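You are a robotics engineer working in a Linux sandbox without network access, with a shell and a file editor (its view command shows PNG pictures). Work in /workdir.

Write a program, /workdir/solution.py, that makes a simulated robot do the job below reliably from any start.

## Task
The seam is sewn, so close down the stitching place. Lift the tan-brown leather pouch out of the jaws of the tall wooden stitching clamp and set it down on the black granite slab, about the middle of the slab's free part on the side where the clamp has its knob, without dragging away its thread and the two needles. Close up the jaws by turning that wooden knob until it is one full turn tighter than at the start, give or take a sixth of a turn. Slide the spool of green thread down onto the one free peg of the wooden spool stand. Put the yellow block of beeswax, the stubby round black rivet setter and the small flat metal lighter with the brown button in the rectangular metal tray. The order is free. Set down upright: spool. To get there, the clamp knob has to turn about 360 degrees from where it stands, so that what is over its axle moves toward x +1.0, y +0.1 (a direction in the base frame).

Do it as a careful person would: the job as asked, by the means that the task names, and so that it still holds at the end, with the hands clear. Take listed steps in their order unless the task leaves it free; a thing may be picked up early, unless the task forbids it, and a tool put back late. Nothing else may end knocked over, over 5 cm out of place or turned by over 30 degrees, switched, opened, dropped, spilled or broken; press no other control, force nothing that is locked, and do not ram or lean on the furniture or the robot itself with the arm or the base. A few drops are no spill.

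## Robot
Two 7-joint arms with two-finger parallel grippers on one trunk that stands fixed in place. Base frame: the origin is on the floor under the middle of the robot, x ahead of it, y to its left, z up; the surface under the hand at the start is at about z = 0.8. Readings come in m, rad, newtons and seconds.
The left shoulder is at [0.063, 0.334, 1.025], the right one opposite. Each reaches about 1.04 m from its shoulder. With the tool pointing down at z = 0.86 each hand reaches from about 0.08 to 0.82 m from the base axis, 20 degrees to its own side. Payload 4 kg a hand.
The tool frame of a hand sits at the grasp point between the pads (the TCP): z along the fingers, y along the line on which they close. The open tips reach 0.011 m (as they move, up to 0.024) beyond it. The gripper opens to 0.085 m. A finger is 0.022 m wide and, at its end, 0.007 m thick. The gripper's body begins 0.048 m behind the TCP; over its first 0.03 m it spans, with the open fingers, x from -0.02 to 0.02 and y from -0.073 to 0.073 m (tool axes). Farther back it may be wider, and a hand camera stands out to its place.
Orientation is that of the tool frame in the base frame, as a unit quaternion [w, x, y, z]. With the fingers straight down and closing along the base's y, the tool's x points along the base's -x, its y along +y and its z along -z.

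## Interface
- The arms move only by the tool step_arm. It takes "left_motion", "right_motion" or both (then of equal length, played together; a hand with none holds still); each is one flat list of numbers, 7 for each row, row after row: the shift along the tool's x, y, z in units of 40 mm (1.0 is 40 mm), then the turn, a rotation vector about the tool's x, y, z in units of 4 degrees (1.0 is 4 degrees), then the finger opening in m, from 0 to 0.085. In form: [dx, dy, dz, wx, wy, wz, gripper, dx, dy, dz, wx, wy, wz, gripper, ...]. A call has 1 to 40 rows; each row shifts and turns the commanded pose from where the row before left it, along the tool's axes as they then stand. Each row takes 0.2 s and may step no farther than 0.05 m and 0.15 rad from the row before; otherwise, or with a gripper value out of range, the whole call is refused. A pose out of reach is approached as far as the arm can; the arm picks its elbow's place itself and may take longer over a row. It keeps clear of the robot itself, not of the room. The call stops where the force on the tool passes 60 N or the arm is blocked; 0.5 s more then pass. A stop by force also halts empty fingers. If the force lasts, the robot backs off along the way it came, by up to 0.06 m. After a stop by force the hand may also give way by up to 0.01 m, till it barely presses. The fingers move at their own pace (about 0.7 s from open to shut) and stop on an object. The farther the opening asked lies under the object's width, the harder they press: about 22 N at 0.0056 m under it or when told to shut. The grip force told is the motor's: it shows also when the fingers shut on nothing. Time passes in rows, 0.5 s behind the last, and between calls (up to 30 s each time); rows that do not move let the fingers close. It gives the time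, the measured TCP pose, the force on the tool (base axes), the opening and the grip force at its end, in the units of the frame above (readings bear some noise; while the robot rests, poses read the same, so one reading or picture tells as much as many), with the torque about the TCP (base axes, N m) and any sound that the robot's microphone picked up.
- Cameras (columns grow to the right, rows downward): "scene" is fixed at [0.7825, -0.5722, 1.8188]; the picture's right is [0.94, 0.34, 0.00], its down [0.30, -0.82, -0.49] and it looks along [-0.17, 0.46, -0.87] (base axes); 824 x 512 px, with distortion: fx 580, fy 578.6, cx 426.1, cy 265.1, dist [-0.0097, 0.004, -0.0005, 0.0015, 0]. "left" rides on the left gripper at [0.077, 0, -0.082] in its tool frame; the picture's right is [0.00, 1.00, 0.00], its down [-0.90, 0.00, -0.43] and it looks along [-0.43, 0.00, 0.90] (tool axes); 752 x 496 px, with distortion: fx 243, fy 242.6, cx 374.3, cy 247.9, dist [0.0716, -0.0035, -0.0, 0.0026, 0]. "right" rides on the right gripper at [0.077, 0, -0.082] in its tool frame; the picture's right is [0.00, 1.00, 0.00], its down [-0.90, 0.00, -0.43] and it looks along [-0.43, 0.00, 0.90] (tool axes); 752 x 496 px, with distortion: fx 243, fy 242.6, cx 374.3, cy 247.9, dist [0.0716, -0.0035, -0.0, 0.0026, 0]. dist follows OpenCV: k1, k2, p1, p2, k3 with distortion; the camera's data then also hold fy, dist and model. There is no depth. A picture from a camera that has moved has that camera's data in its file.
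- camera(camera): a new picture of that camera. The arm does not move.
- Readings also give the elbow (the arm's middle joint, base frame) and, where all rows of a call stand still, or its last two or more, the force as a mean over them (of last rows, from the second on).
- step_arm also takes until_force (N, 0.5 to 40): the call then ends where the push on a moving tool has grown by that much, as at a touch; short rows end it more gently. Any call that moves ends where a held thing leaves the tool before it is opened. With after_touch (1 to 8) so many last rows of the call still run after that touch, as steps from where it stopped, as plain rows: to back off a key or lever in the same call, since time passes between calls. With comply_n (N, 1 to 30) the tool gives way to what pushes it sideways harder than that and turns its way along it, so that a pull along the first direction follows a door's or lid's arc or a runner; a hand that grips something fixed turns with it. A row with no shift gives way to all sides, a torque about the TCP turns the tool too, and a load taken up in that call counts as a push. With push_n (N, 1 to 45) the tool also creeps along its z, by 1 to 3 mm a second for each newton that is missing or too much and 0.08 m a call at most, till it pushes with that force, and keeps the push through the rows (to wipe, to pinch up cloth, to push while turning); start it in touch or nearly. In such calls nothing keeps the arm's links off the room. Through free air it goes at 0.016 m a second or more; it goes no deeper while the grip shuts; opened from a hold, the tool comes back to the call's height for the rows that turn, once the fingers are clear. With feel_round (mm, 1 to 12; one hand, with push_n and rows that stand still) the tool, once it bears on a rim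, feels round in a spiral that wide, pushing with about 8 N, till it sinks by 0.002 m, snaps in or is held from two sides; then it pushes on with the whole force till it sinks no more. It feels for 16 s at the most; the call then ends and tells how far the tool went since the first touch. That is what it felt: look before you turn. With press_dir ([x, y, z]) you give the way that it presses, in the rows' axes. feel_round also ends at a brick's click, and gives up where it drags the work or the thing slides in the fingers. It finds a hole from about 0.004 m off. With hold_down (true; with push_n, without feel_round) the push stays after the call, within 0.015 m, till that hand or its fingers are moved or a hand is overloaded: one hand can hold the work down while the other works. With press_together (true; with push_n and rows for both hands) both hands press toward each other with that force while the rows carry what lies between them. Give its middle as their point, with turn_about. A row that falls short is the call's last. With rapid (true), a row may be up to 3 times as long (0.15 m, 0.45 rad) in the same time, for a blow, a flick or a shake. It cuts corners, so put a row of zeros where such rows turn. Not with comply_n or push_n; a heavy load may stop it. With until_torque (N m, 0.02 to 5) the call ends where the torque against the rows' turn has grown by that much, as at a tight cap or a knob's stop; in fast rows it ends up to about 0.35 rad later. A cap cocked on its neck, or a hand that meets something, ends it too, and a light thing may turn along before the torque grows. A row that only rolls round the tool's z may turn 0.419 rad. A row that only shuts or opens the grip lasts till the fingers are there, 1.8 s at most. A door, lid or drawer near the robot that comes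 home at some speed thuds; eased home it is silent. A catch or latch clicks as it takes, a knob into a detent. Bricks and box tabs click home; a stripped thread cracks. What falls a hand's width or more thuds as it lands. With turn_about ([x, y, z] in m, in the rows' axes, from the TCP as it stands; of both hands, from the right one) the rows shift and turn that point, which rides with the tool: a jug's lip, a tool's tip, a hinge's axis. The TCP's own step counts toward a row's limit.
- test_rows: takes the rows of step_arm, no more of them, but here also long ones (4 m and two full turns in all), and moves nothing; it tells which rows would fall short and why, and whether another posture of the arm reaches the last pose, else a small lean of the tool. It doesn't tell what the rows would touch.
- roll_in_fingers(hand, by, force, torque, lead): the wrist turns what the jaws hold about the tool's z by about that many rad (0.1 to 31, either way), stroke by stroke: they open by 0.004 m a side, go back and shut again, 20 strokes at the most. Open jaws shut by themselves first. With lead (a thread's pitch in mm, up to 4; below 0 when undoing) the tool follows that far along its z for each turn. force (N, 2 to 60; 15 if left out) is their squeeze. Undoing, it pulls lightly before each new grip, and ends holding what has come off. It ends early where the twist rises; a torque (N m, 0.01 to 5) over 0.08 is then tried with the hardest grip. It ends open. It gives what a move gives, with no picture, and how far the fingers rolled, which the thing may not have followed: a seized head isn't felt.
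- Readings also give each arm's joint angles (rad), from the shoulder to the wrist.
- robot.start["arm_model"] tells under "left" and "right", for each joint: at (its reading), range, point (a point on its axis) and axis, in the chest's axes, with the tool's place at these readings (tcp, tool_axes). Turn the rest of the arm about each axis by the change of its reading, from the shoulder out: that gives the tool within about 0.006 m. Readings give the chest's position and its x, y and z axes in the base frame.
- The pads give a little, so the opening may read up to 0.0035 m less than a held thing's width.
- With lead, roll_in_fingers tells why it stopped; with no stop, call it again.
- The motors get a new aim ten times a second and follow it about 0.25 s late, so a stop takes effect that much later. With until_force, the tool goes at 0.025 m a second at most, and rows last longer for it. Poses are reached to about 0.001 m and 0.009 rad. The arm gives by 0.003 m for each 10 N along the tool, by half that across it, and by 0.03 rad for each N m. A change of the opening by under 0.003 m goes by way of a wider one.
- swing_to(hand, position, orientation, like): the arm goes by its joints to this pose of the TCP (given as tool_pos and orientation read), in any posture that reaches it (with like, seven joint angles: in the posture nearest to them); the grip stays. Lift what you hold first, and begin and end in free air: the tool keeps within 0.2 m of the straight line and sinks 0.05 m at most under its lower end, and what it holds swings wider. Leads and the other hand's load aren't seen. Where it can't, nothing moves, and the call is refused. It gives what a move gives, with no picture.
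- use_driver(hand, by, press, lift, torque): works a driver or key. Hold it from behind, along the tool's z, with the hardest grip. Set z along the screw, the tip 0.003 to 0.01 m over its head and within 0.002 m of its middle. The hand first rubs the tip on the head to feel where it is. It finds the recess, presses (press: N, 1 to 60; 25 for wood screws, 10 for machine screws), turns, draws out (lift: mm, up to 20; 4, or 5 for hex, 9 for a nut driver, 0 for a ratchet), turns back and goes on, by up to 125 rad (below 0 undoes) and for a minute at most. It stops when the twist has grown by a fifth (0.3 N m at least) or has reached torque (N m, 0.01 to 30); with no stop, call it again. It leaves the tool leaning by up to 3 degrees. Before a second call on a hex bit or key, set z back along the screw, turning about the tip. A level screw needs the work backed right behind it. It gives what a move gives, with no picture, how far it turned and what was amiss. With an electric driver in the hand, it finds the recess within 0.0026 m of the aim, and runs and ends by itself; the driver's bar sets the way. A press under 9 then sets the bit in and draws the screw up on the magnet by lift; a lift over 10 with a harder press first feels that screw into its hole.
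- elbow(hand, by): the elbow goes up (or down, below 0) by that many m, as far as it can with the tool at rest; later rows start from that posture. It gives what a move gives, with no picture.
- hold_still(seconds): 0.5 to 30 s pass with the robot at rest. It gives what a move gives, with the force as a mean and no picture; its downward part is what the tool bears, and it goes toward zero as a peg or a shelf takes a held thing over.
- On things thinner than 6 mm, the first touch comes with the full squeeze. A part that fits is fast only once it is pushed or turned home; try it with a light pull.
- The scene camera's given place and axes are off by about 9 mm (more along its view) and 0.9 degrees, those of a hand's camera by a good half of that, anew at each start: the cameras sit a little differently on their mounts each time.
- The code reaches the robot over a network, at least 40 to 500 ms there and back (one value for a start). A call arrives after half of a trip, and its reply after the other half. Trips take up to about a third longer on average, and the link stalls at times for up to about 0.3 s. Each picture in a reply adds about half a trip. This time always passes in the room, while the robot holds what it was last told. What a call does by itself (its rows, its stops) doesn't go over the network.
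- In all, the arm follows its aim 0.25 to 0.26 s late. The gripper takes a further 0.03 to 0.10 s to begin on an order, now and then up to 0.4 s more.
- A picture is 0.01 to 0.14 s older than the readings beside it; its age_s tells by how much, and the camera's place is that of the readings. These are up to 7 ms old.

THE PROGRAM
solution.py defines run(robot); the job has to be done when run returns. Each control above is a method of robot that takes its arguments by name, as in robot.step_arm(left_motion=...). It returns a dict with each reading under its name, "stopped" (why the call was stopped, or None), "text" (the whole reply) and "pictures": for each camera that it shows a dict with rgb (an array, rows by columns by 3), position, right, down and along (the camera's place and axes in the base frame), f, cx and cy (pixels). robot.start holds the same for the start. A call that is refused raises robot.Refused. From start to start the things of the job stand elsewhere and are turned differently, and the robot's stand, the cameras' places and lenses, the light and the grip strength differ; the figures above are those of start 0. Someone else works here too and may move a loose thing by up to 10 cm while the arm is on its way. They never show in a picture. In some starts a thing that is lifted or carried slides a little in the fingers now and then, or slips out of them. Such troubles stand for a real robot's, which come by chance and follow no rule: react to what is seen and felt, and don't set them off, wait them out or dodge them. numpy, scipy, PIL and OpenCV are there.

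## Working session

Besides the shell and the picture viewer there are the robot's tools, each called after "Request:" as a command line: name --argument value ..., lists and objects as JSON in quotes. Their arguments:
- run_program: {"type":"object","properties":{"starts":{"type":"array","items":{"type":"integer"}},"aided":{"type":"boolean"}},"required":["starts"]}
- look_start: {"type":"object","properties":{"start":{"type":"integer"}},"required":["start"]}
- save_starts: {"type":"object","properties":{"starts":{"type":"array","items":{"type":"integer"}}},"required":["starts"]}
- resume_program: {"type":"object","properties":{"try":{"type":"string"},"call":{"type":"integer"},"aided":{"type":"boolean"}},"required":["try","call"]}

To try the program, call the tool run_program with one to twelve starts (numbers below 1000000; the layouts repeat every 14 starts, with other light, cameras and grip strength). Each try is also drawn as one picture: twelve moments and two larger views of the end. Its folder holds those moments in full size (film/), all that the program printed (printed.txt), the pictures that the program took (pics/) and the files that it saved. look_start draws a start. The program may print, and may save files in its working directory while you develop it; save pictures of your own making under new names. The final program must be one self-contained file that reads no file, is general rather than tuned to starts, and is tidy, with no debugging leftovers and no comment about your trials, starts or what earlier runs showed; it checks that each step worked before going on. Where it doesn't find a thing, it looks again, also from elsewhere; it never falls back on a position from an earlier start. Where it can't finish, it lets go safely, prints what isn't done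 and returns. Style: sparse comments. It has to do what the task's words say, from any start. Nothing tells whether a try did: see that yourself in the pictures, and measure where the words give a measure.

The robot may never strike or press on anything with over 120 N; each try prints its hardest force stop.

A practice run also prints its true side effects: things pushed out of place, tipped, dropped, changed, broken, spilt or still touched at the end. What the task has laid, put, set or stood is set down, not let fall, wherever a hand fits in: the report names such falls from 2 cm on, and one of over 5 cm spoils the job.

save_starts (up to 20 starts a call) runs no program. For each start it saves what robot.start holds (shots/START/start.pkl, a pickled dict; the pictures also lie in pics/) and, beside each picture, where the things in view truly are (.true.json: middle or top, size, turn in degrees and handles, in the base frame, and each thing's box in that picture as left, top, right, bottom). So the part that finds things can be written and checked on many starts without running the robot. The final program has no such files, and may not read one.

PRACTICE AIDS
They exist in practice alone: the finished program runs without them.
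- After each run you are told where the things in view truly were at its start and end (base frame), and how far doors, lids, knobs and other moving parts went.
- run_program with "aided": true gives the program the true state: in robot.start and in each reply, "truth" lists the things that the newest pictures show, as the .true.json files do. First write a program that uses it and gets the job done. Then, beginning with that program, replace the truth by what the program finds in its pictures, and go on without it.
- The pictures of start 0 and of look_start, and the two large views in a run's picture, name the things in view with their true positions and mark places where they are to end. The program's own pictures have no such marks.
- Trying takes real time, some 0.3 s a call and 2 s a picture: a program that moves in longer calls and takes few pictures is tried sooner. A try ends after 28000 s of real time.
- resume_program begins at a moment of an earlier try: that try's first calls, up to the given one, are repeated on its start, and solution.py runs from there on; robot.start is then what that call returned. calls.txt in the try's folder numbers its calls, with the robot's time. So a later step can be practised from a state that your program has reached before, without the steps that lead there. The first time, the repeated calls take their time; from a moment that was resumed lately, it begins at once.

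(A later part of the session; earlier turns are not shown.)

```bash
cd /workdir && cat src/50_bench.py src/60_hands.py
```

```text
def standing(match, size, floor):
    return Solid(at_height(match.p, floor + size[2] / 2), size, rot(UP * match.angle))


class Bench:
    """What is known of the things on the bench."""

    def __init__(self):
        self.level = self.slab = self.clamp = self.stand = self.tray = None
        self.free_peg = None
        self.loose, self.rests = {}, {}
        self.stowed = {}

    def middle(self, height):
        return np.array([0.55, 0.1, self.level + height])

    def find_slab(self, views):
        match = SLAB.find(views, self.middle(0.03) + [0.25, 0, 0], 0.45)[0]
        if match.score > 0.4:
            self.slab = standing(match, (0.304, 0.455, 0.03), self.level)

    def refine_slab(self, view):
        match = SLAB.find([view], self.slab.centre + UP * 0.015, 0.004, self.slab.yaw)[0]
        if apart(match.p, self.slab.centre) < 0.008:
            self.slab = standing(match, self.slab.half * 2, self.level)

    def find_clamp(self, views):
        """The clamp stands by the slab and leans over it; its own frame has its origin in the knob."""
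        views = [view.without([self.slab]) for view in views]
        for match in FOOT.find(views, at_height(self.slab.centre, self.level + 0.017), 0.36, count=6):
            ahead = bearing(self.slab.centre - match.p)
            if match.score > 0.25 and self.slab.distance(match.p) < 0.13 and abs(wrap(match.angle - ahead, np.pi)) < 0.7:
                axes = rot(UP * (ahead + wrap(match.angle - ahead, np.pi)))
                self.clamp = Solid(match.p + axes @ [0.0955, -0.0505, 0.063], (0.064, 0.028, 0.064), axes)
                return

    def find_stand(self, views):
        match = BOARD.find(views, self.middle(0.014), 0.55)[0]
        stand = standing(match, (0.38, 0.07, 0.014), self.level)
        tops = [stand.centre + stand.axes @ [along, 0, 0.054] for along in PEGS]
        free = [i for i, top in enumerate(tops) if FLANGE.find(views, top, 0.004)[0].score < 0.45]
        if match.score > 0.55 and len(free) <= 1:
            self.stand, self.free_peg = stand, free[0] if free else None

    def peg(self, i):
        """Where a peg stands on the board."""
        return self.stand.centre + self.stand.axes @ [PEGS[i], 0, 0.007]

    def refine_stand(self, view):
        """Set the stand's place by the spools next to the free peg."""
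        others = sorted(range(len(PEGS)), key=lambda i: abs(i - self.free_peg))[1:3]
        tops = [self.peg(i) + UP * 0.047 for i in others]
        shifts = [match.p - top for top in tops for match in FLANGE.find([view], top, 0.006) if match.score > 0.5]
        if shifts:
            self.stand.centre += np.mean(shifts, axis=0)
        return bool(shifts)

    def find_tray(self, views, near=None, reach=0.6):
        match = TRAY.find(views, self.middle(0.03) if near is None else at_height(near, self.level + 0.03), reach)[0]
        if match.score > 0.6:
            before = self.tray.yaw if self.tray else 0
            self.tray = standing(match._replace(angle=before + wrap(match.angle - before, np.pi)), (0.13, 0.09, 0.03), self.level)
        return match.score > 0.6

    def find_loose(self, name, views, near=None, reach=0.6):
        known = [self.slab, self.tray] + self.stand_parts() + [solid for other, solid in self.loose.items() if other != name]
        masked = [view.without(filter(None, known)) for view in views]
        found = []
        for rest in RESTS[name]:
            origin = self.middle(rest.plane) if near is None else at_height(near, self.level + rest.plane)
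            found += [(match.score - rest.least, match, rest) for match in rest.pattern.find(masked, origin, reach, count=3)]
        print('  find', name, [(round(m.score, 2), m.p[:2].round(4).tolist(), round(m.angle / DEG)) for _, m, _ in sorted(found, key=lambda f: -f[0])[:2]])  # DEBUG
        for margin, match, rest in sorted(found, key=lambda f: -f[0]):
            if margin > 0 and (name != "spool" or near is not None or self.green(match.p, views)):
                self.loose[name], self.rests[name] = standing(match, rest.size, self.level), rest
                return True
        return False

    @staticmethod
    def green(top, views):
        sides = [(view, top + unit(at_height(view.p - top, 0)) * 0.017) for view in views]
        return any(view.tone_at(side - np.outer([0.022, 0.028, 0.034], UP))[1] < -0.3 for view, side in sides)

    def stand_parts(self):
        if self.stand is None:
            return []
        return [self.stand] + [self.stand.part((along, 0, 0.031), (0.01, 0.01, 0.048) if i == self.free_peg else (0.041, 0.041, 0.048))
                               for i, along in enumerate(PEGS)]

    def clamp_parts(self):
        if self.clamp is None:
            return []
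        jaws = self.clamp.part((0.04, 0.048, 0.055), (0.34, 0.072, 0.055))
        jaws.axes = jaws.axes @ rot([0, -45 * DEG, 0])
        return [self.clamp, jaws, self.clamp.part((-0.0955, 0.0505, -0.071), (0.127, 0.169, 0.018)),
                self.clamp.part((-0.065, 0.048, -0.045), (0.08, 0.135, 0.06)), self.clamp.part((0.145, 0.044, 0.172), (0.11, 0.045, 0.07))]

    def tray_parts(self):
        """The tray's walls, thickened outward, and what lies between them."""
        walls = [self.tray.part((side * 0.069, 0, 0), (0.016, 0.114, 0.03)) for side in (1, -1)]
        walls += [self.tray.part((0, side * 0.049, 0), (0.154, 0.016, 0.03)) for side in (1, -1)]
        return walls + [Solid(self.tray.centre + self.tray.axes @ s.centre, s.half * 2, self.tray.axes @ s.axes)
                        for s in self.stowed.values()]

    def solids(self, but=None):
        loose = [solid for name, solid in self.loose.items() if name != but]
        return list(filter(None, [self.slab, self.tray])) + self.clamp_parts() + self.stand_parts() + loose


# Ahead of the shoulder, outward of it, height, yaw outward and tilt.
SURVEY = [(0.32, 0.10, 1.22, 0, 28), (0.28, 0.02, 1.14, 50, 3), (0.42, -0.08, 1.13, -10, 52), (0.32, -0.22, 1.15, -75, 10),
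          (0.38, -0.26, 1.24, -10, 30)]
SECOND_SURVEY = [(0.42, 0.02, 1.2, 20, 35), (0.22, -0.1, 1.16, -20, 15), (0.34, 0.12, 1.16, 40, 30), (0.42, -0.2, 1.2, -35, 40)]

Grasp = namedtuple("Grasp", "arm p R opening width")
# What a hand holds: its name, its box in the tool frame and its width between the pads.
Load = namedtuple("Load", "name solid width")


def corners(load):
    if load is None:
        return None
    return load.solid.centre + np.array(list(itertools.product((-1, 0, 1), repeat=3))) * load.solid.half @ load.solid.axes.T


def in_hand(solid, p, R):
    return Solid((solid.centre - p) @ R, solid.half * 2, R.T @ solid.axes)


def hand_for(held, centre, axes):
    """The tool pose that brings a held box to this place."""
    R = axes @ held.axes.T
    return centre - R @ held.centre, R


class Hands:
    """Moving about the bench, looking, and taking hold of loose things."""

    def __init__(self, robot):
        self.arms = Arm(robot, "left"), Arm(robot, "right")
        self.bench = Bench()

    def room(self, arm, p, R, solids=None, **hand):
        return arm.room(p, R, self.bench.solids() if solids is None else solids, self.bench.level, **hand)

    def travel(self, arm, p, R):
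        """Go to a pose by the lowest and shortest way that keeps clear of everything known."""
        other = self.arms[arm is self.arms[0]]
        if np.linalg.norm(other.p - other.home[0]) > 0.03 and p is not arm.home[0]:
            self.park(other)
        solids = self.bench.solids() + [Solid(other.p + UP * 0.15, (0.2, 0.2, 0.36), np.eye(3))]
        (p0, R0), load = arm.aim, corners(arm.load)
        needed = min([0.015] + [self.room(arm, *end, solids, load=load) - 0.002 for end in ((p0, R0), (p, R))])
        low = self.bench.level + 0.085 if apart(p, p0) > 0.1 else 0
        vias = [None] + [np.array([x, y, 0]) for x in np.arange(0.25, 0.7, 0.06) for y in np.linspace(p0[1] - 0.1, p[1] + 0.1, 7)]

        def cost(route):
            rise, via = route
            return 5 * rise + (apart(p0, p) if via is None else apart(p0, via) + apart(via, p) + 0.01)

        for rise, via in sorted(itertools.product((0, 0.03, 0.07, 0.15, 0.28), vias), key=cost):
            z0, z1 = (max(q[2], max(low, min(p0[2], p[2])) + rise) for q in (p0, p))
            poses = [(at_height(p0, z0), R0), (at_height(p, z1), R), (p, R)]
            if via is not None:
                turning = arm.way(poses[:2])
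                poses.insert(1, (at_height(via, (z0 + z1) / 2), turning[len(turning) // 2][1]))
            way = arm.way(poses)
            if all(self.room(arm, *pose, solids, load=load) >= max(needed, -0.5) for pose in way[::-1]):
                arm.path(way, rest=3)
                return self.check_hold(arm)
        raise Trouble(f"no clear way for the {arm.side} arm")

    def park(self, arm):
        if np.linalg.norm(arm.p - arm.home[0]) > 0.02:
            try:
                self.travel(arm, *arm.home)
            except Trouble:
                arm.shift(unit(at_height(arm.shoulder - arm.p, 0)) * 0.08 + UP * 0.1)
        arm.unwind()

    def survey(self, places):
        """Pictures of the whole bench from both hands; the first ones also tell how the cameras sit."""
        views, levels = [], []
        for arm in self.arms:
            arm.unwind() if self.bench.level is None else self.park(arm)
        for arm in self.arms:
            arm.grip, own = OPEN, []
            for x, y, z, yaw, tilt in places:
                pose = at_height(arm.shoulder + [x, y * arm.sign, 0], z), downward(yaw * DEG * arm.sign, tilt * DEG)
                arm.path(arm.way([pose]), rest=3)
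                own.append(arm.look())
            arm.path(arm.way([arm.home]))
            if self.bench.level is None:
                arm.mount, level = calibrate(own)
                levels.append(level)
            views += own
        if levels:
            self.bench.level = np.mean(levels)
        return views

    def look_at(self, point, height, arm=None, R=None):
        """A picture from about straight above a point."""
        arms = [arm] if arm else sorted(self.arms, key=lambda a: apart(a.shoulder, point))
        for back, extra, arm in itertools.product((0, 0.04, 0.1), (0, 0.03, 0.07), arms):
            out = bearing(point - arm.shoulder)
            leans = [downward(out + turn * DEG, tilt * DEG) for tilt in (10, 25, 0, 40) for turn in (0, 45, -45, 90, -90)]
            for axes in ([] if R is None else [R]) + leans:
                p = point + UP * (height + extra) - heading(out) * back - axes @ CAMERA
                if self.room(arm, p, axes, load=corners(arm.load)) > 0.015:
                    self.travel(arm, p, axes)
                    view = arm.look()
                    held = arm.load and arm.load.solid
                    return view.without([Solid(arm.p + arm.R @ held.centre, held.half * 2 + 0.006, arm.R @ held.axes)]) if held else view
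        raise Trouble("no place to look from")

    def seek(self, name):
        """Look for a loose thing near where it was, then all over the bench."""
        bench = self.bench
        near = bench.loose.pop(name, None)
        if near and bench.find_loose(name, [self.look_at(near.centre, 0.3)], near.centre, 0.22):
            return
        if not any(bench.find_loose(name, self.survey(places)) for places in (SURVEY, SECOND_SURVEY)):
            raise Trouble(f"the {name} is nowhere to be seen")

    def grasps(self, name, arms):
        """The grasps of a loose thing that are within reach and clear of its neighbours, the best first."""
        solid, rest, solids = self.bench.loose[name], self.bench.rests[name], self.bench.solids(but=name)
        floor, options = solid.centre[2] - solid.half[2], []
        for arm, (along, turn, width), flip, tilt in itertools.product(arms, rest.grips, (0, np.pi), (0, 12, 22, 32)):
            R = downward(solid.yaw + turn + flip, tilt * DEG)
            lowest = floor + max(0.0025, rest.size[2] - 0.034) + 0.011 * np.sin(tilt * DEG)
            p = solid.centre + solid.axes[:, 0] * along + R[:, 2] * ((solid.centre[2] - lowest) / -R[2, 2] - tip_reach(width))
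            for spare in (0.016, 0.011, 0.007):
                room = min(self.room(arm, p + UP * up, R, solids, opening=width + spare) for up in (0, 0.02, 0.05))
                if room > 0.002:
                    cost = tilt / 20 + abs(arm.twist(p, R)[1]) / 2 + apart(p, arm.shoulder) + 20 * width - 400 * min(room, spare / 2)
                    options.append((cost, Grasp(arm, p, R, width + spare, width)))
        return [grasp for _, grasp in sorted(options, key=lambda option: option[0])]

    def choose(self, name, goals, arms):
        """The best grasp from which the thing can also be brought to one of the goals."""
        for grasp in self.grasps(name, arms):
            held = in_hand(self.bench.loose[name], grasp.p, grasp.R)
            for centre, axes in goals:
                if all(grasp.arm.posture(*hand_for(held, centre + UP * up, axes)) for up in (0, 0.06)):
                    return grasp
        return None

    def pick(self, name, goals):
        """Look closely, take hold and lift; gives the arm that holds the thing."""
        bench = self.bench
        if name not in bench.loose:
            self.seek(name)
        for _ in range(5):
            grasp, before = self.choose(name, goals(), self.arms), bench.loose[name].centre
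            view = self.look_at(before, 0.17, *((grasp.arm, grasp.R) if grasp else ()))
            if bench.slab.distance(before) < 0.05:
                bench.refine_slab(view)
            if not bench.find_loose(name, [view], before, 0.11):
                self.seek(name)
            elif apart(bench.loose[name].centre, before) < 0.015:
                grasp = self.choose(name, goals(), [grasp.arm] if grasp else self.arms)
                if grasp is None:
                    self.make_way(name)
                elif self.take(name, grasp):
                    return grasp.arm
        raise Trouble(f"no hold on the {name}")

    def take(self, name, grasp):
        bench, arm = self.bench, grasp.arm
        solid, rest = bench.loose[name], bench.rests[name]
        over = min(rest.size[2], 0.034) + 0.012
        print('  take', name, arm.side, grasp.p.round(4), np.round(arm.twist(grasp.p, grasp.R)[0] / DEG), round(arm.twist(grasp.p, grasp.R)[1] / DEG), grasp.opening)  # DEBUG
        arm.fingers(grasp.opening)
        self.travel(arm, grasp.p + UP * over, grasp.R)
        arm.trim(grasp.p + UP * over, grasp.R)
        top = at_height(solid.centre, solid.centre[2] - solid.half[2] + rest.plane)
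        match = rest.pattern.find([arm.look().without([bench.slab])], top, 0.012, solid.yaw, 0.2)[0]
        print('  again', round(match.score, 2), (match.p - top).round(4), round((match.angle - solid.yaw) / DEG))  # DEBUG
        if match.score < 0.5 * rest.least or apart(match.p, top) > 0.008:
            return False
        touched = arm.feel(-UP * over)
        if not touched or arm.p[2] < grasp.p[2] + 0.004:
            if touched:
                arm.shift(UP * 0.002)
            arm.fingers(0)
            print('  grip', touched, (arm.p - grasp.p).round(4), arm.width, arm.force)  # DEBUG
            if -0.007 < arm.width - grasp.width < 0.004:
                arm.load = Load(name, in_hand(bench.loose.pop(name), grasp.p, grasp.R), arm.width)
                arm.shift(UP * 0.04, step=0.012)
                self.check_hold(arm)
                return True
            arm.fingers(grasp.opening)
        arm.shift(UP * over, step=0.01)
        return False

    @staticmethod
    def check_hold(arm):
        if arm.load and arm.width < max(0.5 * arm.load.width, arm.load.width - 0.008):
            raise Trouble(f"the {arm.load.name} slipped out")

    def release(self, arm, spare, rise):
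        arm.fingers(arm.width + spare)
        arm.load = None
        arm.shift(UP * rise, step=0.01)

    def make_way(self, name):
        """Roll the setter off the slab's side with the shut finger tips, so that a finger fits in between."""
        bench, solid = self.bench, self.bench.loose[name]
        if name != "setter" or bench.slab.distance(solid.centre) > 0.03:
            raise Trouble(f"no room to grip the {name}")
        away = max((solid.axes[:, 1] * side for side in (1, -1)), key=lambda d: bench.slab.distance(solid.centre + d * 0.01))
        top = solid.centre - solid.axes[:, 0] * 0.009 + UP * solid.half[2] - away * 0.003
        for tilt, flip, arm in itertools.product((8, 15, 22, 32), (0, np.pi), self.arms):
            R = downward(solid.yaw + flip, tilt * DEG)
            p = top - R @ [-0.011, 0, tip_reach(0)]
            if min(self.room(arm, p + UP * up, R, bench.solids(but=name), opening=0) for up in (0, 0.03)) > 0.002:
                arm.fingers(0)
                self.travel(arm, p + UP * 0.025, R)
                arm.trim(p + UP * 0.025, R)
                t = arm.feel(-UP * 0.029, 3)
                print('  roll', t, arm.side, tilt, (arm.p - p).round(4), arm.force)  # DEBUG
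                if t and abs(arm.p[2] - p[2]) < 0.005:
                    arm.path([(arm.p - UP * 0.0012, R), (arm.p - UP * 0.0012 + away * 0.017, R)], step=0.002, rest=1)
                    print('  rolled', (arm.p - p).round(4), arm.force)  # DEBUG
                    arm.shift(UP * 0.004, step=0.001)
                arm.shift(UP * 0.03)
                return arm.fingers(0.04)
        raise Trouble(f"the {name} is out of reach")
```

```bash
cd /workdir && cat src/70_job.py src/z_debug.py; cat tmp/lib.py tmp/mont.py
```

```text
TURN = 360 * DEG
POUCH = (0.108, 0.012, 0.052)


class Job(Hands):
    def __init__(self, robot):
        super().__init__(robot)
        self.pouch_out = False
        self.turned, self.phase = 0.0, None

    def look_round(self):
        bench, views = self.bench, []
        for places in (SURVEY, SECOND_SURVEY):
            views += self.survey(places)
            if bench.slab is None:
                bench.find_slab(views)
            if bench.slab and bench.clamp is None:
                bench.find_clamp(views)
            if bench.stand is None:
                bench.find_stand(views)
            if bench.tray is None:
                bench.find_tray(views)
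            for name in RESTS:
                if name not in bench.loose:
                    bench.find_loose(name, views)
            if bench.clamp and bench.stand and bench.tray:
                print('level', bench.level, 'knob', bench.clamp.centre.round(4), round(bench.clamp.yaw / DEG, 1), 'peg', bench.peg(bench.free_peg).round(4), 'tray', bench.tray.centre.round(4))  # DEBUG
                return
        raise Trouble("the slab, the clamp, the spool stand or the tray was not found")

    def pouch_goal(self):
        """The middle of the slab's free part beside the knob."""
        slab, clamp = self.bench.slab, self.bench.clamp
        axes = rot(UP * (clamp.yaw + wrap(slab.yaw - clamp.yaw, np.pi)))
        knob = (clamp.centre - slab.centre) @ axes
        return slab.centre + axes @ [0.025, (knob[1] - slab.half[1]) / 2, slab.half[2]]

    def pouch_plan(self, pouch, arms):
        """A grasp of the pouch's free end from which it can be lifted out and leant down on the slab."""
        solids, goal = self.bench.solids(), self.pouch_goal()
        p = pouch.centre + pouch.axes @ [-0.042, 0.0003, 0.014]
        for lean, pitch, swing, arm in itertools.product((45, 38), (42, 36, 30), (0, -15, 15), arms):
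            R = downward(pouch.yaw - BEND, (90 - pitch) * DEG)
            axes = rot(UP * swing * DEG) @ pouch.axes
            leant = axes @ rot([lean * DEG, 0, 0])
            down = hand_for(in_hand(pouch, p, R), goal + axes[:, 1] * 0.018 + leant[:, 2] * pouch.half[2], leant)
            above = [(p - R[:, 2] * 0.06, R), (p + UP * 0.065, R), (p + UP * 0.065 - pouch.axes[:, 1] * 0.1, R)]
            if all(arm.posture(*pose) for pose in above) and self.room(arm, *down, solids, opening=0.004) > 0.003:
                print('  pouch plan', arm.side, lean, pitch, swing)  # DEBUG
                return arm, p, R, down
        raise Trouble("the pouch is out of reach")

    def lift_pouch(self):
        clamp = self.bench.clamp
        ahead, across = clamp.axes[:, 0], clamp.axes[:, 1]
        pouch = clamp.part((0.145, 0.044, 0.18), POUCH)
        arm, p, R, _ = self.pouch_plan(pouch, sorted(self.arms, key=lambda a: apart(a.shoulder, clamp.centre - across * 0.1)))
        arm.fingers(0.04)
        self.travel(arm, p - R[:, 2] * 0.06 - across * 0.035, R)
        face = arm.look().tone_at([pouch.centre + pouch.axes @ [x, -0.002, z] for x in (-0.04, -0.03) for z in (0, 0.01)])
        arm.shift(across * 0.035, rest=3)
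        bend = pouch.centre + pouch.axes @ [-0.015, -0.0045, 0.026]
        match = SEAM.scan([arm.look()], bend, np.eye(3), 0.012, [pouch.yaw], 0.0005)[0]
        print('  seam', face.round(2), round(match.score, 2), ((match.p - bend) @ pouch.axes).round(4))  # DEBUG
        if not tanned(*face) or match.score < 0.6:
            raise Trouble("the pouch is not seen in the jaws")
        pouch.centre += match.p - bend
        arm, p, R, down = self.pouch_plan(pouch, [arm])
        arm.fingers(0.028)
        arm.move(p - R[:, 2] * 0.045, R, rest=2)
        arm.trim(p - R[:, 2] * 0.045, R)
        if arm.feel(R[:, 2] * 0.045):
            arm.shift(-R[:, 2] * 0.04, step=0.01)
            raise Trouble("the fingers met something on their way to the pouch")
        arm.fingers(0.012)
        arm.fingers(0)
        print('  pouch grip', arm.width, arm.force)  # DEBUG
        if not 0.0015 < arm.width < 0.009:
            arm.fingers(0.028)
            arm.shift(-R[:, 2] * 0.05, step=0.01)
            raise Trouble("no hold on the pouch")
        arm.load = Load("pouch", in_hand(pouch, p, R), arm.width)
        if arm.feel(UP * 0.06, 15):
            raise Trouble("the pouch sticks in the jaws")
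        self.check_hold(arm)
        arm.shift(ahead * 0.02, step=0.01)
        arm.shift(-across * 0.1, step=0.012)
        self.check_hold(arm)
        self.pouch_out = True
        arm.path(arm.way([(down[0] + UP * 0.04, down[1])]), step=0.015, turn=0.08, rest=2)
        self.check_hold(arm)
        t = arm.feel(-UP * 0.05, 3)
        print('  pouch down', t, (arm.p - down[0]).round(4), arm.width)  # DEBUG
        arm.fingers(0.016)
        arm.load = None
        arm.shift(-ahead * 0.02 - across * 0.03, step=0.004)
        arm.shift(UP * 0.08 - across * 0.02)
        self.park(arm)

    def knob_pose(self, angle, back=0.0):
        """The hand on the knob's star, slanting down at it so as to clear the bench, and turned with it."""
        knob, axle = self.bench.clamp.centre, self.bench.clamp.axes[:, 1]
        R = rot(axle * angle) @ frame(rot(axle * -30 * DEG) @ (axle * np.cos(18 * DEG) - UP * np.sin(18 * DEG)), UP)
        return knob + axle * (0.002 - back) - R[:, 2] * 0.017, R

    def read_knob(self, arm, reach):
        """See the star's place and phase, and count how far it has turned since it was last seen."""
        clamp = self.bench.clamp
        face = clamp.centre - clamp.axes[:, 1] * 0.0135
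        match = STAR.find([arm.look()], face, reach, axes=np.column_stack([clamp.axes[:, 0], UP, -clamp.axes[:, 1]]))[0]
        print('  star', round(match.score, 2), ((match.p - face) @ clamp.axes).round(4), round(match.angle / DEG, 1), round(self.turned / DEG), arm.joints.round(1), arm.elbow[2])  # DEBUG
        if match.score < 0.35:
            raise Trouble("the knob's star is not seen")
        if self.phase is not None:
            self.turned += self.stroke + wrap(self.phase - match.angle - self.stroke, STAR.period)
        self.phase, self.stroke = match.angle, 0.0
        return match.p - face

    def turn_knob(self):
        if not self.pouch_out:
            raise Trouble("the pouch is still in the jaws")
        start, axle = -5 * DEG, self.bench.clamp.axes[:, 1]
        arm = next((a for a in self.arms if all(a.posture(*self.knob_pose(start, back)) for back in (0, 0.08))), None)
        if arm is None:
            raise Trouble("the knob is out of reach")
        arm.fingers(OPEN)
        self.travel(arm, *self.knob_pose(start, 0.075))
        arm.raise_elbow()
        arm.shift(np.zeros(3), rest=2)
        self.bench.clamp.centre += self.read_knob(arm, 0.01)
        for _ in range(20):
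            left = TURN - self.turned
            if left < 10 * DEG:
                break
            stroke = min(left + 2 * DEG, 40 * DEG)
            arm.move(*self.knob_pose(start, 0.03), rest=1)
            arm.trim(*self.knob_pose(start, 0.03))
            if arm.feel(axle * 0.03, 5):
                arm.shift(-axle * 0.05)
                raise Trouble("the fingers met something on their way to the knob")
            offset = arm.aim[0] - self.knob_pose(start)[0]
            arm.fingers(0.045)
            w = arm.width  # DEBUG
            if arm.width > 0.05:
                self.stroke = stroke / 2
                poses = [self.knob_pose(start + stroke * t) for t in np.linspace(0, 1, 9)[1:]]
                t = arm.path([(p + offset, R) for p, R in poses], until_torque=1.0)
                print('  stroke', w, arm.width, t, arm.force, arm.joints.round(1))  # DEBUG
            arm.fingers(OPEN)
            arm.path([(arm.aim[0] - axle * 0.035, arm.aim[1]), self.knob_pose(start, 0.05)], rest=2)
            self.read_knob(arm, 0.004)
        arm.shift(-axle * 0.04)
        self.park(arm)
        if abs(self.turned - TURN) > 30 * DEG:
            raise Trouble(f"the knob has turned {self.turned / DEG:.0f} degrees")

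    def seat_spool(self):
        bench = self.bench

        def goals():
            return [(bench.peg(bench.free_peg) + UP * 0.0235, rot(UP * turn * DEG)) for turn in range(0, 360, 15)]

        arm = self.pick("spool", goals)
        solids = bench.solids()

        def ease(pose):
            return 200 * min(self.room(arm, *pose, solids, opening=0.05), 0.012) - abs(arm.twist(*pose)[1]) / 2

        best = max(range(len(goals())), key=lambda i: ease(hand_for(arm.load.solid, *goals()[i])))
        p, R = hand_for(arm.load.solid, *goals()[best])
        self.travel(arm, p + UP * 0.068, R)
        view = arm.look()
        before = bench.stand.centre.copy()  # DEBUG
        if not bench.refine_stand(view):
            raise Trouble("the spool stand is not where it was")
        top = arm.p + arm.R @ arm.load.solid.centre + UP * 0.0235
        match = FLANGE.find([view], top, 0.008)[0]
        print('  held', round(match.score, 2), ((match.p - top) @ R).round(4), 'stand', (bench.stand.centre - before).round(4), bench.peg(bench.free_peg).round(4))  # DEBUG
        p, R = hand_for(arm.load.solid, *goals()[best])
        arm.move(p + UP * 0.056, R, rest=2)
        arm.trim(p + UP * 0.056, R)
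        t = arm.feel(-UP * 0.062)
        print('  seated', t, (arm.p - p).round(4), arm.force)  # DEBUG
        if arm.p[2] > p[2] + 0.012:
            arm.shift(UP * 0.02)
            raise Trouble("the spool does not go onto the peg")
        self.release(arm, 0.012, 0.06)
        bench.free_peg = None

    def stow(self, name):
        bench = self.bench

        def goals(steps=((0, 0),)):
            z = 0.004 - 0.015 + bench.rests[name].size[2] / 2
            return [(bench.tray.centre + bench.tray.axes @ [u, v, z], bench.tray.axes @ rot(UP * turn * DEG))
                    for u, v in steps for turn in (0, 90, 180, 270)]

        arm = self.pick(name, goals)
        held = arm.load.solid
        R = min((hand_for(held, *goal) for goal in goals()), key=lambda pose: abs(arm.twist(*pose)[1]))[1]
        if not bench.find_tray([self.look_at(bench.tray.centre, 0.17, arm, R)], bench.tray.centre, 0.12):
            raise Trouble("the tray is not where it was")
        solids = [s for s in bench.solids() if s is not bench.tray] + bench.tray_parts()

        def worth(goal):
            p, R = hand_for(held, *goal)
            room = min(self.room(arm, p + UP * up, R, solids, opening=arm.width + 0.008, load=corners(arm.load)) for up in (0, 0.04))
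            return 10 * min(room, 0.006) + apart(goal[0], bench.tray.centre) - 0.004 * abs(arm.twist(p, R)[1])

        goal = max(goals(itertools.product(np.linspace(-0.04, 0.04, 17), np.linspace(-0.02, 0.02, 9))), key=worth)
        p, R = hand_for(held, *goal)
        print('  spot', ((goal[0] - bench.tray.centre) @ bench.tray.axes).round(3), round(worth(goal), 3), 'tray', bench.tray.centre.round(4))  # DEBUG
        self.travel(arm, p + UP * 0.045, R)
        arm.trim(p + UP * 0.045, R)
        t = arm.feel(-UP * 0.052, 3)
        print('  down', t, (arm.p - p).round(4), arm.width)  # DEBUG
        if arm.p[2] > p[2] + 0.012:
            arm.shift(UP * 0.025)
            raise Trouble(f"the {name} does not go down into the tray")
        self.release(arm, 0.008, 0.05)
        bench.stowed[name] = in_hand(Solid(goal[0], held.half * 2, goal[1]), bench.tray.centre, bench.tray.axes)
        self.look_at(bench.tray.centre, 0.19, arm, R)

    def recover(self):
        for arm in self.arms:
            if arm.load:
                name, held = arm.load.name, arm.load.solid
                if arm.width > 0.5 * arm.load.width:
                    arm.feel(-UP * 0.2)
                    arm.fingers(arm.width + 0.01)
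                if name in RESTS:
                    self.bench.loose[name] = Solid(at_height(arm.p, self.bench.level + 0.01), held.half * 2, np.eye(3))
                arm.load = None
                arm.shift(UP * 0.05)
                arm.look()  # DEBUG


def run(robot):
    job = Job(robot)
    job.look_round()
    steps = {
        "lay the pouch on the slab": job.lift_pouch,
        "turn the knob": job.turn_knob,
        "put the spool on its peg": job.seat_spool,
        "put the wax in the tray": lambda: job.stow("wax"),
        "put the setter in the tray": lambda: job.stow("setter"),
        "put the lighter in the tray": lambda: job.stow("lighter"),
    }
    for label, step in steps.items():
        for _ in range(2):
            try:
                print('##', label)  # DEBUG
                step()
                break
            except (Trouble, robot.Refused) as trouble:
                print(f"{label}: {trouble}")
                job.recover()
    for arm in job.arms:
        job.park(arm)


def dbg(*a):
    with open('dbg.txt', 'a') as f:
        print(*a, file=f)
np.set_printoptions(suppress=True, linewidth=200)
import glob,pickle,json,os,sys,time
for f in sorted(glob.glob('/workdir/src/[1-9]*.py')): exec(compile(open(f).read(),f,'exec'))
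np.set_printoptions(precision=4, suppress=True, linewidth=170)
def data(run):
    d=pickle.load(open(f'/workdir/runs/{run}/data.pkl','rb')); V={}
    cf=f'/workdir/tmp/cal_{run}.pkl'; cal=pickle.load(open(cf,'rb')) if os.path.exists(cf) else None
    for k,v in d.items():
        if k in('truth','peg'): continue
        V[k]=View(v[1],(v[3],v[4]),v[2],cal[v[0]][0] if cal else np.zeros(6)); V[k].side=v[0]
    if not cal:
        cal={s:calibrate([V[s+str(i)] for i in range(5)]) for s in('left','right')}; pickle.dump(cal,open(cf,'wb')); return data(run)
    d['level']=np.mean([c[1] for c in cal.values()]); d['cal']=cal
    d['survey']=[V[s+str(i)] for s in('left','right') for i in range(5)]
    d['T']={k.split()[-1]:(np.array(t['centre']),t.get('yaw',0)*DEG) for k,t in d['truth'].items() if k in('unstitched key pouch','clamp knob','thread spool','beeswax block','rivet setter','scrap tray','mini lighter')}
    return d,V
def save(f,rgb): cv2.imwrite(f,np.ascontiguousarray(rgb[...,::-1]))
def grid(ims,cols,sc=1):
    ims=[cv2.resize(i if i.ndim==3 else np.dstack([i]*3),None,fx=sc,fy=sc,interpolation=cv2.INTER_AREA if sc<1 else cv2.INTER_CUBIC) for i in ims]
    h=max(i.shape[0] for i in ims); w=max(i.shape[1] for i in ims)
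    ims=[cv2.copyMakeBorder(i,0,h-i.shape[0]+2,0,w-i.shape[1]+2,0) for i in ims]
    while len(ims)%cols: ims.append(ims[0]*0)
    return np.vstack([np.hstack(ims[i:i+cols]) for i in range(0,len(ims),cols)])
RUNS=[('006' if i in(0,4) else '007')+f'_start{i}' for i in range(14)]

def slice_(vs,o,u,v,ru,rv,res,med=True):
    A,B=np.meshgrid(np.arange(*ru,res),np.arange(rv[1],rv[0],-res)); P=o+A[...,None]*u+B[...,None]*v
    a=[]
    for w in vs:
        uv=w.project(P); a.append(np.where((sample(w.clear,uv)>250)[...,None],sample(w.tone,uv),np.nan))
    import warnings; warnings.simplefilter('ignore')
    return np.nan_to_num((np.nanmedian if med else np.nanmean)(np.array(a),0),nan=-3)
def show(t,ru=None,rv=None,res=None,tick=0.01):
    im=np.clip(np.exp(t@np.linalg.inv(TONES).T*0.8)*[215,200,195],0,255).astype(np.uint8)
    if ru:
        for a in np.arange(np.ceil(ru[0]/tick),ru[1]/tick):
            for b in np.arange(np.ceil(rv[0]/tick),rv[1]/tick):
                x,y=int(round((a*tick-ru[0])/res)),int(round((rv[1]-b*tick)/res))
                cv2.circle(im,(x,y),2 if a==0 and b==0 else 1 if a%5==0 and b%5==0 else 0,(255,0,0) if a==0 or b==0 else (0,255,255),-1)
    return im
EX=heading(3.4*DEG); EY=np.cross(UP,EX)
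import sys,cv2,numpy as np,os
# mont.py out cols scale gamma files...
out,cols,sc,g=sys.argv[1],int(sys.argv[2]),float(sys.argv[3]),float(sys.argv[4])
ims=[]
for f in sys.argv[5:]:
    crop=None
    if '@' in f: f,c=f.split('@'); crop=list(map(int,c.split(',')))
    im=cv2.imread(f)
    if crop: im=im[crop[1]:crop[3],crop[0]:crop[2]]
    im=cv2.resize(im,None,fx=sc,fy=sc,interpolation=cv2.INTER_CUBIC if sc>1 else cv2.INTER_AREA)
    im=(255*(im/255)**g).astype(np.uint8)
    cv2.putText(im,os.path.basename(f)[:-4],(4,14),0,0.45,(0,255,255),1); ims.append(im)
h=max(i.shape[0] for i in ims); w=max(i.shape[1] for i in ims)
ims=[cv2.copyMakeBorder(i,0,h-i.shape[0],0,w-i.shape[1],0) for i in ims]
while len(ims)%cols: ims.append(ims[0]*0)
cv2.imwrite(out,np.vstack([np.hstack(ims[i:i+cols]) for i in range(0,len(ims),cols)]))
```

```bash
cd /workdir && cat runs/008_start3/dbg.txt; cat runs/008_start3/printed.txt | head -60; ls runs/008_start3/pics | tr '\n' ' '; cat src/e2.py
```

```text
  find setter [(0.73, [0.7552, -0.2129], 3), (0.52, [0.4781, -0.0265], 83)]
  find lighter [(0.7, [0.4774, -0.0273], -101), (0.46, [0.6599, 0.6854], 183)]
  find wax [(0.85, [0.4195, 0.2196], 87), (0.33, [0.4191, 0.1975], 89)]
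  find spool [(0.75, [0.4369, 0.1132], 0), (0.21, [1.1253, 0.6088], 0)]
level 0.8004484180002326 knob [ 0.6594 -0.0469  0.8804] 3.3 peg [ 0.3508 -0.0492  0.8144] tray [ 0.2914 -0.2007  0.8154]
## lay the pouch on the slab
  pouch plan right 45 42 0
  seam [-1.39  0.19  0.03] 0.91 [ 0.0018 -0.0087  0.    ]
## lay the pouch on the slab
  pouch plan right 45 42 0
  seam [-1.25  0.23  0.08] 0.91 [ 0.0017 -0.0089  0.    ]
## turn the knob
## turn the knob
## put the spool on its peg
  find spool [(0.89, [0.4365, 0.1132], 0), (0.07, [0.425, 0.1365], 0)]
  take spool left [0.4365 0.1132 0.8358] [ 0. -0.  0.] 1 0.057
  again 0.81 [ 0.0005 -0.0002  0.    ] 0
  grip False [ 0.0008  0.0005 -0.0022] 0.0406 [ 0.2 -0.3 -0.3]
## put the spool on its peg
  find spool [(0.1, [0.2731, -0.0448], 0), (0.1, [0.2731, -0.1163], 0)]
  find spool [(0.2, [0.4593, -0.0068], 0), (0.14, [0.4004, -0.0752], 0)]
  find spool [(0.22, [1.124, 0.608], 0), (0.2, [1.0517, -0.4701], 0)]
  find spool [(0.24, [1.0502, -0.4708], 0), (0.18, [1.0977, -0.4786], 0)]
## put the wax in the tray
  find wax [(0.92, [0.419, 0.2194], 87), (0.37, [0.4192, 0.2421], 93)]
  take wax left [0.419  0.2194 0.8239] [ 0. -0.  0.] 15 0.066
  again 0.7 [ 0.003  -0.0002  0.    ] 1
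  grip False [ 0.     -0.0009  0.0005] 0.0499 [ 0.3 -0.4  0.1]
  spot [ 0.04   0.    -0.002] 0.084 tray [ 0.2901 -0.201   0.8154]
  down True [ 0.0016 -0.0013  0.0005] 0.0499
## put the setter in the tray
  find setter [(0.77, [0.7552, -0.2137], 5), (0.36, [0.734, -0.2155], 185)]
  roll True right 8 [ 0.0003  0.0006 -0.0009] [0.4 0.3 0.3]
  rolled [ 0.0016 -0.0171 -0.0011] [-0.8 -0.2  2.7]
  find setter [(0.72, [0.7559, -0.2213], 5), (0.35, [0.7348, -0.2236], 187)]
  roll True right 8 [-0.0012 -0.0016 -0.001 ] [-0.3 -0.2  0.5]
  rolled [-0.0003 -0.0179 -0.0017] [-0.8  0.7  1.4]
  find setter [(0.74, [0.7564, -0.2285], 5), (0.38, [0.7353, -0.2303], -176)]
  take setter right [ 0.7494 -0.229   0.8268] [ 0. -0.  0.] -4 0.0305
  again 0.64 [-0.0018 -0.0002  0.    ] 1
  grip False [ 0.0007  0.0003 -0.0008] 0.0191 [ 0.3 -0.1 -0.4]
lay the pouch on the slab: the pouch is not seen in the jaws
lay the pouch on the slab: the pouch is not seen in the jaws
turn the knob: the pouch is still in the jaws
turn the knob: the pouch is still in the jaws
put the spool on its peg: the spool stand is not where it was
put the spool on its peg: the spool is nowhere to be seen
put the setter in the tray: the tray is not where it was
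Traceback (most recent call last):
  File "solution.py", line 1123, in run
    step()
    ~~~~^^
  File "solution.py", line 1116, in <lambda>
    "put the setter in the tray": lambda: job.stow("setter"),
                                          ~~~~~~~~^^^^^^^^^^
  File "solution.py", line 1072, in stow
    raise Trouble("the tray is not where it was")
<run_path>.Trouble: the tray is not where it was

During handling of the above exception, another exception occurred:

Traceback (most recent call last):
  File "solution.py", line 1127, in run
    job.recover()
    ~~~~~~~~~~~^^
  File "solution.py", line 1099, in recover
    arm.feel(-UP * 0.2)
    ~~~~~~~~^^^^^^^^^^^
  File "solution.py", line 209, in feel
    return self.shift(by, step=0.003, until_force=force)
           ~~~~~~~~~~^^^^^^^^^^^^^^^^^^^^^^^^^^^^^^^^^^^
  File "solution.py", line 205, in shift
    return self.move(self.aim[0] + by, **options)
           ~~~~~~~~~^^^^^^^^^^^^^^^^^^^^^^^^^^^^^
  File "solution.py", line 202, in move
    return self.path([(np.array(p, float), self.aim[1] if R is None else R)], **options)
           ~~~~~~~~~^^^^^^^^^^^^^^^^^^^^^^^^^^^^^^^^^^^^^^^^^^^^^^^^^^^^^^^^^^^^^^^^^^^^
  File "solution.py", line 198, in path
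    raise Trouble(f"the {self.side} arm stopped: {stopped or 'it fell short'}")
<run_path>.Trouble: the right arm stopped: it fell short
000_left.json 000_left.png 000_right.json 000_right.png 000_scene.json 000_scene.png 006_left.json 006_left.png 009_left.json 009_left.png 011_left.json 011_left.png 014_left.json 014_left.png 017_left.json 017_left.png 021_right.json 021_right.png 023_right.json 023_right.png 026_right.json 026_right.png 028_right.json 028_right.png 031_right.json 031_right.png 037_right.json 037_right.png 040_right.json 040_right.png 043_right.json 043_right.png 046_right.json 046_right.png 050_left.json 050_left.png 057_left.json 057_left.png 064_left.json 064_left.png 069_left.json 069_left.png 073_right.json 073_right.png 075_right.json 075_right.png 079_left.json 079_left.png 081_left.json 081_left.png 084_left.json 084_left.png 086_left.json 086_left.png 088_left.json 088_left.png 092_right.json 092_right.png 094_right.json 094_right.png 097_right.json 097_right.png 099_right.json 099_right.png 101_right.json 101_right.png 105_left.json 105_left.png 107_left.json 107_left.png 110_left.json 110_left.png 112_left.json 112_left.png 115_right.json 115_right.png 118_right.json 118_right.png 120_right.json 120_right.png 122_right.json 122_right.png 126_left.json 126_left.png 132_left.json 132_left.png 138_left.json 138_left.png 146_left.json 146_left.png 151_right.json 151_right.png 164_right.json 164_right.png 175_right.json 175_right.png 178_right.json 178_right.png 184_right.json 184_right.png def run(robot):
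    P = np.array(truth(robot, 'pouch')[0]['centre']); ex = heading(np.radians(3.4)); ey = np.cross(UP, ex)
    goal = np.array(truth(robot, 'east')[0]['top']); K = np.array(truth(robot, 'knob')[0]['centre'])
    a = Arm(robot, 'right'); l = Arm(robot, 'left')
    l.move([0.3, 0.45, 1.17])
    th = np.radians(42); d = heading(np.radians(3.4 - 9.5)) * np.cos(th) - UP * np.sin(th); R = frame(d, UP)
    G = P - 0.042 * ex + 0.014 * UP - ey * 0.0015
    a.swing(G - d * 0.1, R); a.fingers(0.03)
    a.exact(G - d * 0.03); a.exact(G, step=0.004, until_force=4); a.show('at')
    for w in (0.012, 0.0): a.fingers(w); a.show('grip')
    robot.camera(camera='right')
    for i in range(5):
        a.move(a.cp + UP * 0.012, step=0.003); a.show('lift')
        if a.f[2] < -20: return
    robot.camera(camera='right'); robot.camera(camera='scene')
    a.move(a.cp + ex * 0.02, step=0.01); a.move(a.cp - ey * 0.1, step=0.01); a.show('side')
    T = rot(ex * np.radians(45))
    end = goal + ey * 0.015 + T @ (G - P + UP * 0.026)
    a.move(end + UP * 0.04, T @ R, step=0.015); a.show('over')
    robot.camera(camera='right'); robot.camera(camera='scene')
    a.move(end - UP * 0.01, step=0.002, until_force=3); a.show('down'); print(end)
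    a.fingers(0.016); a.show('open')
    robot.camera(camera='right'); robot.camera(camera='scene')
    a.move(a.cp - ex * 0.02 - ey * 0.03, step=0.004); a.show('out')
    a.move(a.cp + UP * 0.08 - ey * 0.02); a.fingers(0.085)
    robot.camera(camera='right'); robot.camera(camera='scene')
    # knob
    psi = np.radians(45); R0 = frame(ey * np.cos(psi) - UP * np.sin(psi), UP)
    def pose(al, back=0):
        Q = rot(ey * np.radians(al)); R = Q @ R0
        return K - ey * 0.008 - R[:, 2] * (0.004 + back), R
    for k in range(3):
        a.move(*pose(-30, 0.05)); print(a.q); a.exact(*pose(-30), step=0.005, until_force=4); a.show('knob')
        robot.camera(camera='right')
        a.fingers(0.045); a.show('grip')
        for al in (-18, -6, 6):
            a.move(*pose(al), turn=0.06); a.show('turn')
        robot.camera(camera='right'); print(a.q)
        if k == 0: robot.camera(camera='scene')
        a.fingers(0.085); r = robot.camera(camera='right'); print([t['now'] for t in r['truth'] if 'knob' in t['name']])
        a.move(*pose(6, 0.05))
```

```bash
cd /workdir && P=runs/008_start3/pics; python tmp/mont.py tmp/a.png 2 1 0.8 $P/037_right.png $P/040_right.png $P/064_left.png $P/138_left.png
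```

```text
(no output)
```

View /workdir/tmp/a.png

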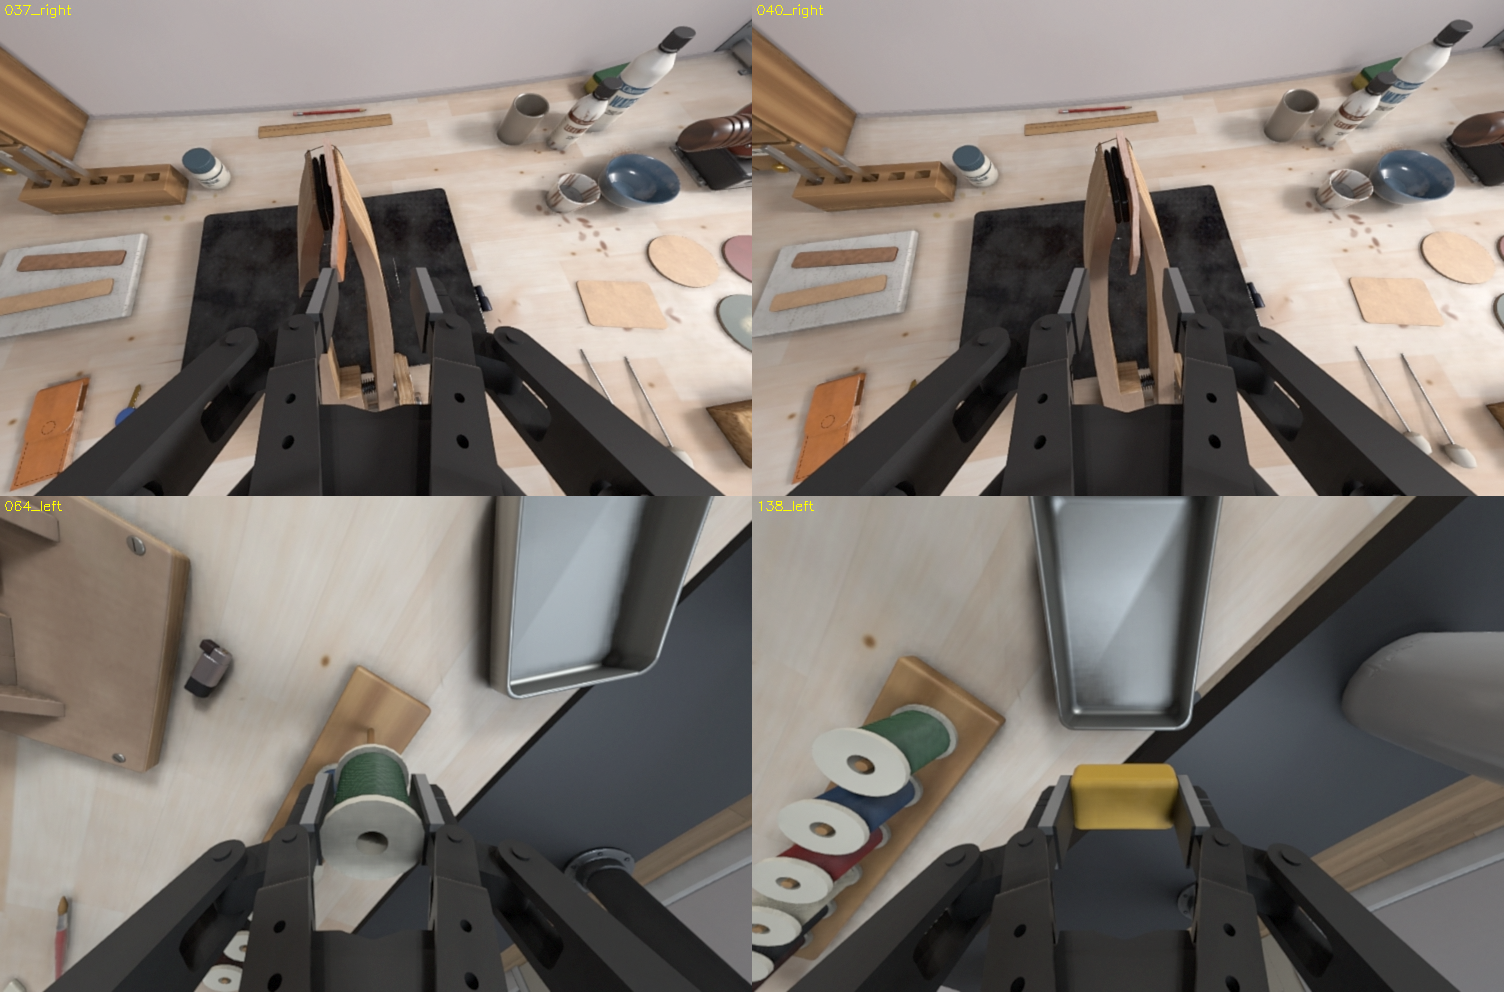

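```bash
cd /workdir && P=runs/008_start3/pics; python tmp/mont.py tmp/a.png 2 2 0.7 $P/146_left.png@180,150,560,450 $P/138_left.png@180,150,560,450; grep -n "" runs/008_start3/calls.txt | sed -n 136,150p | cut -c1-330
```

```text
136:136 361.2 s step_arm
137:137 362.8 s step_arm
138:138 365.9 s step_arm
139:139 369.2 s step_arm
140:140 371.3 s step_arm
141:141 372.4 s step_arm
142:142 373.9 s step_arm
143:143 375.9 s step_arm
144:144 376.3 s camera
145:145 379.6 s step_arm
146:146 381.8 s step_arm
147:147 382.4 s camera
148:148 385.9 s step_arm
149:149 387.3 s step_arm
150:150 389.0 s step_arm
```

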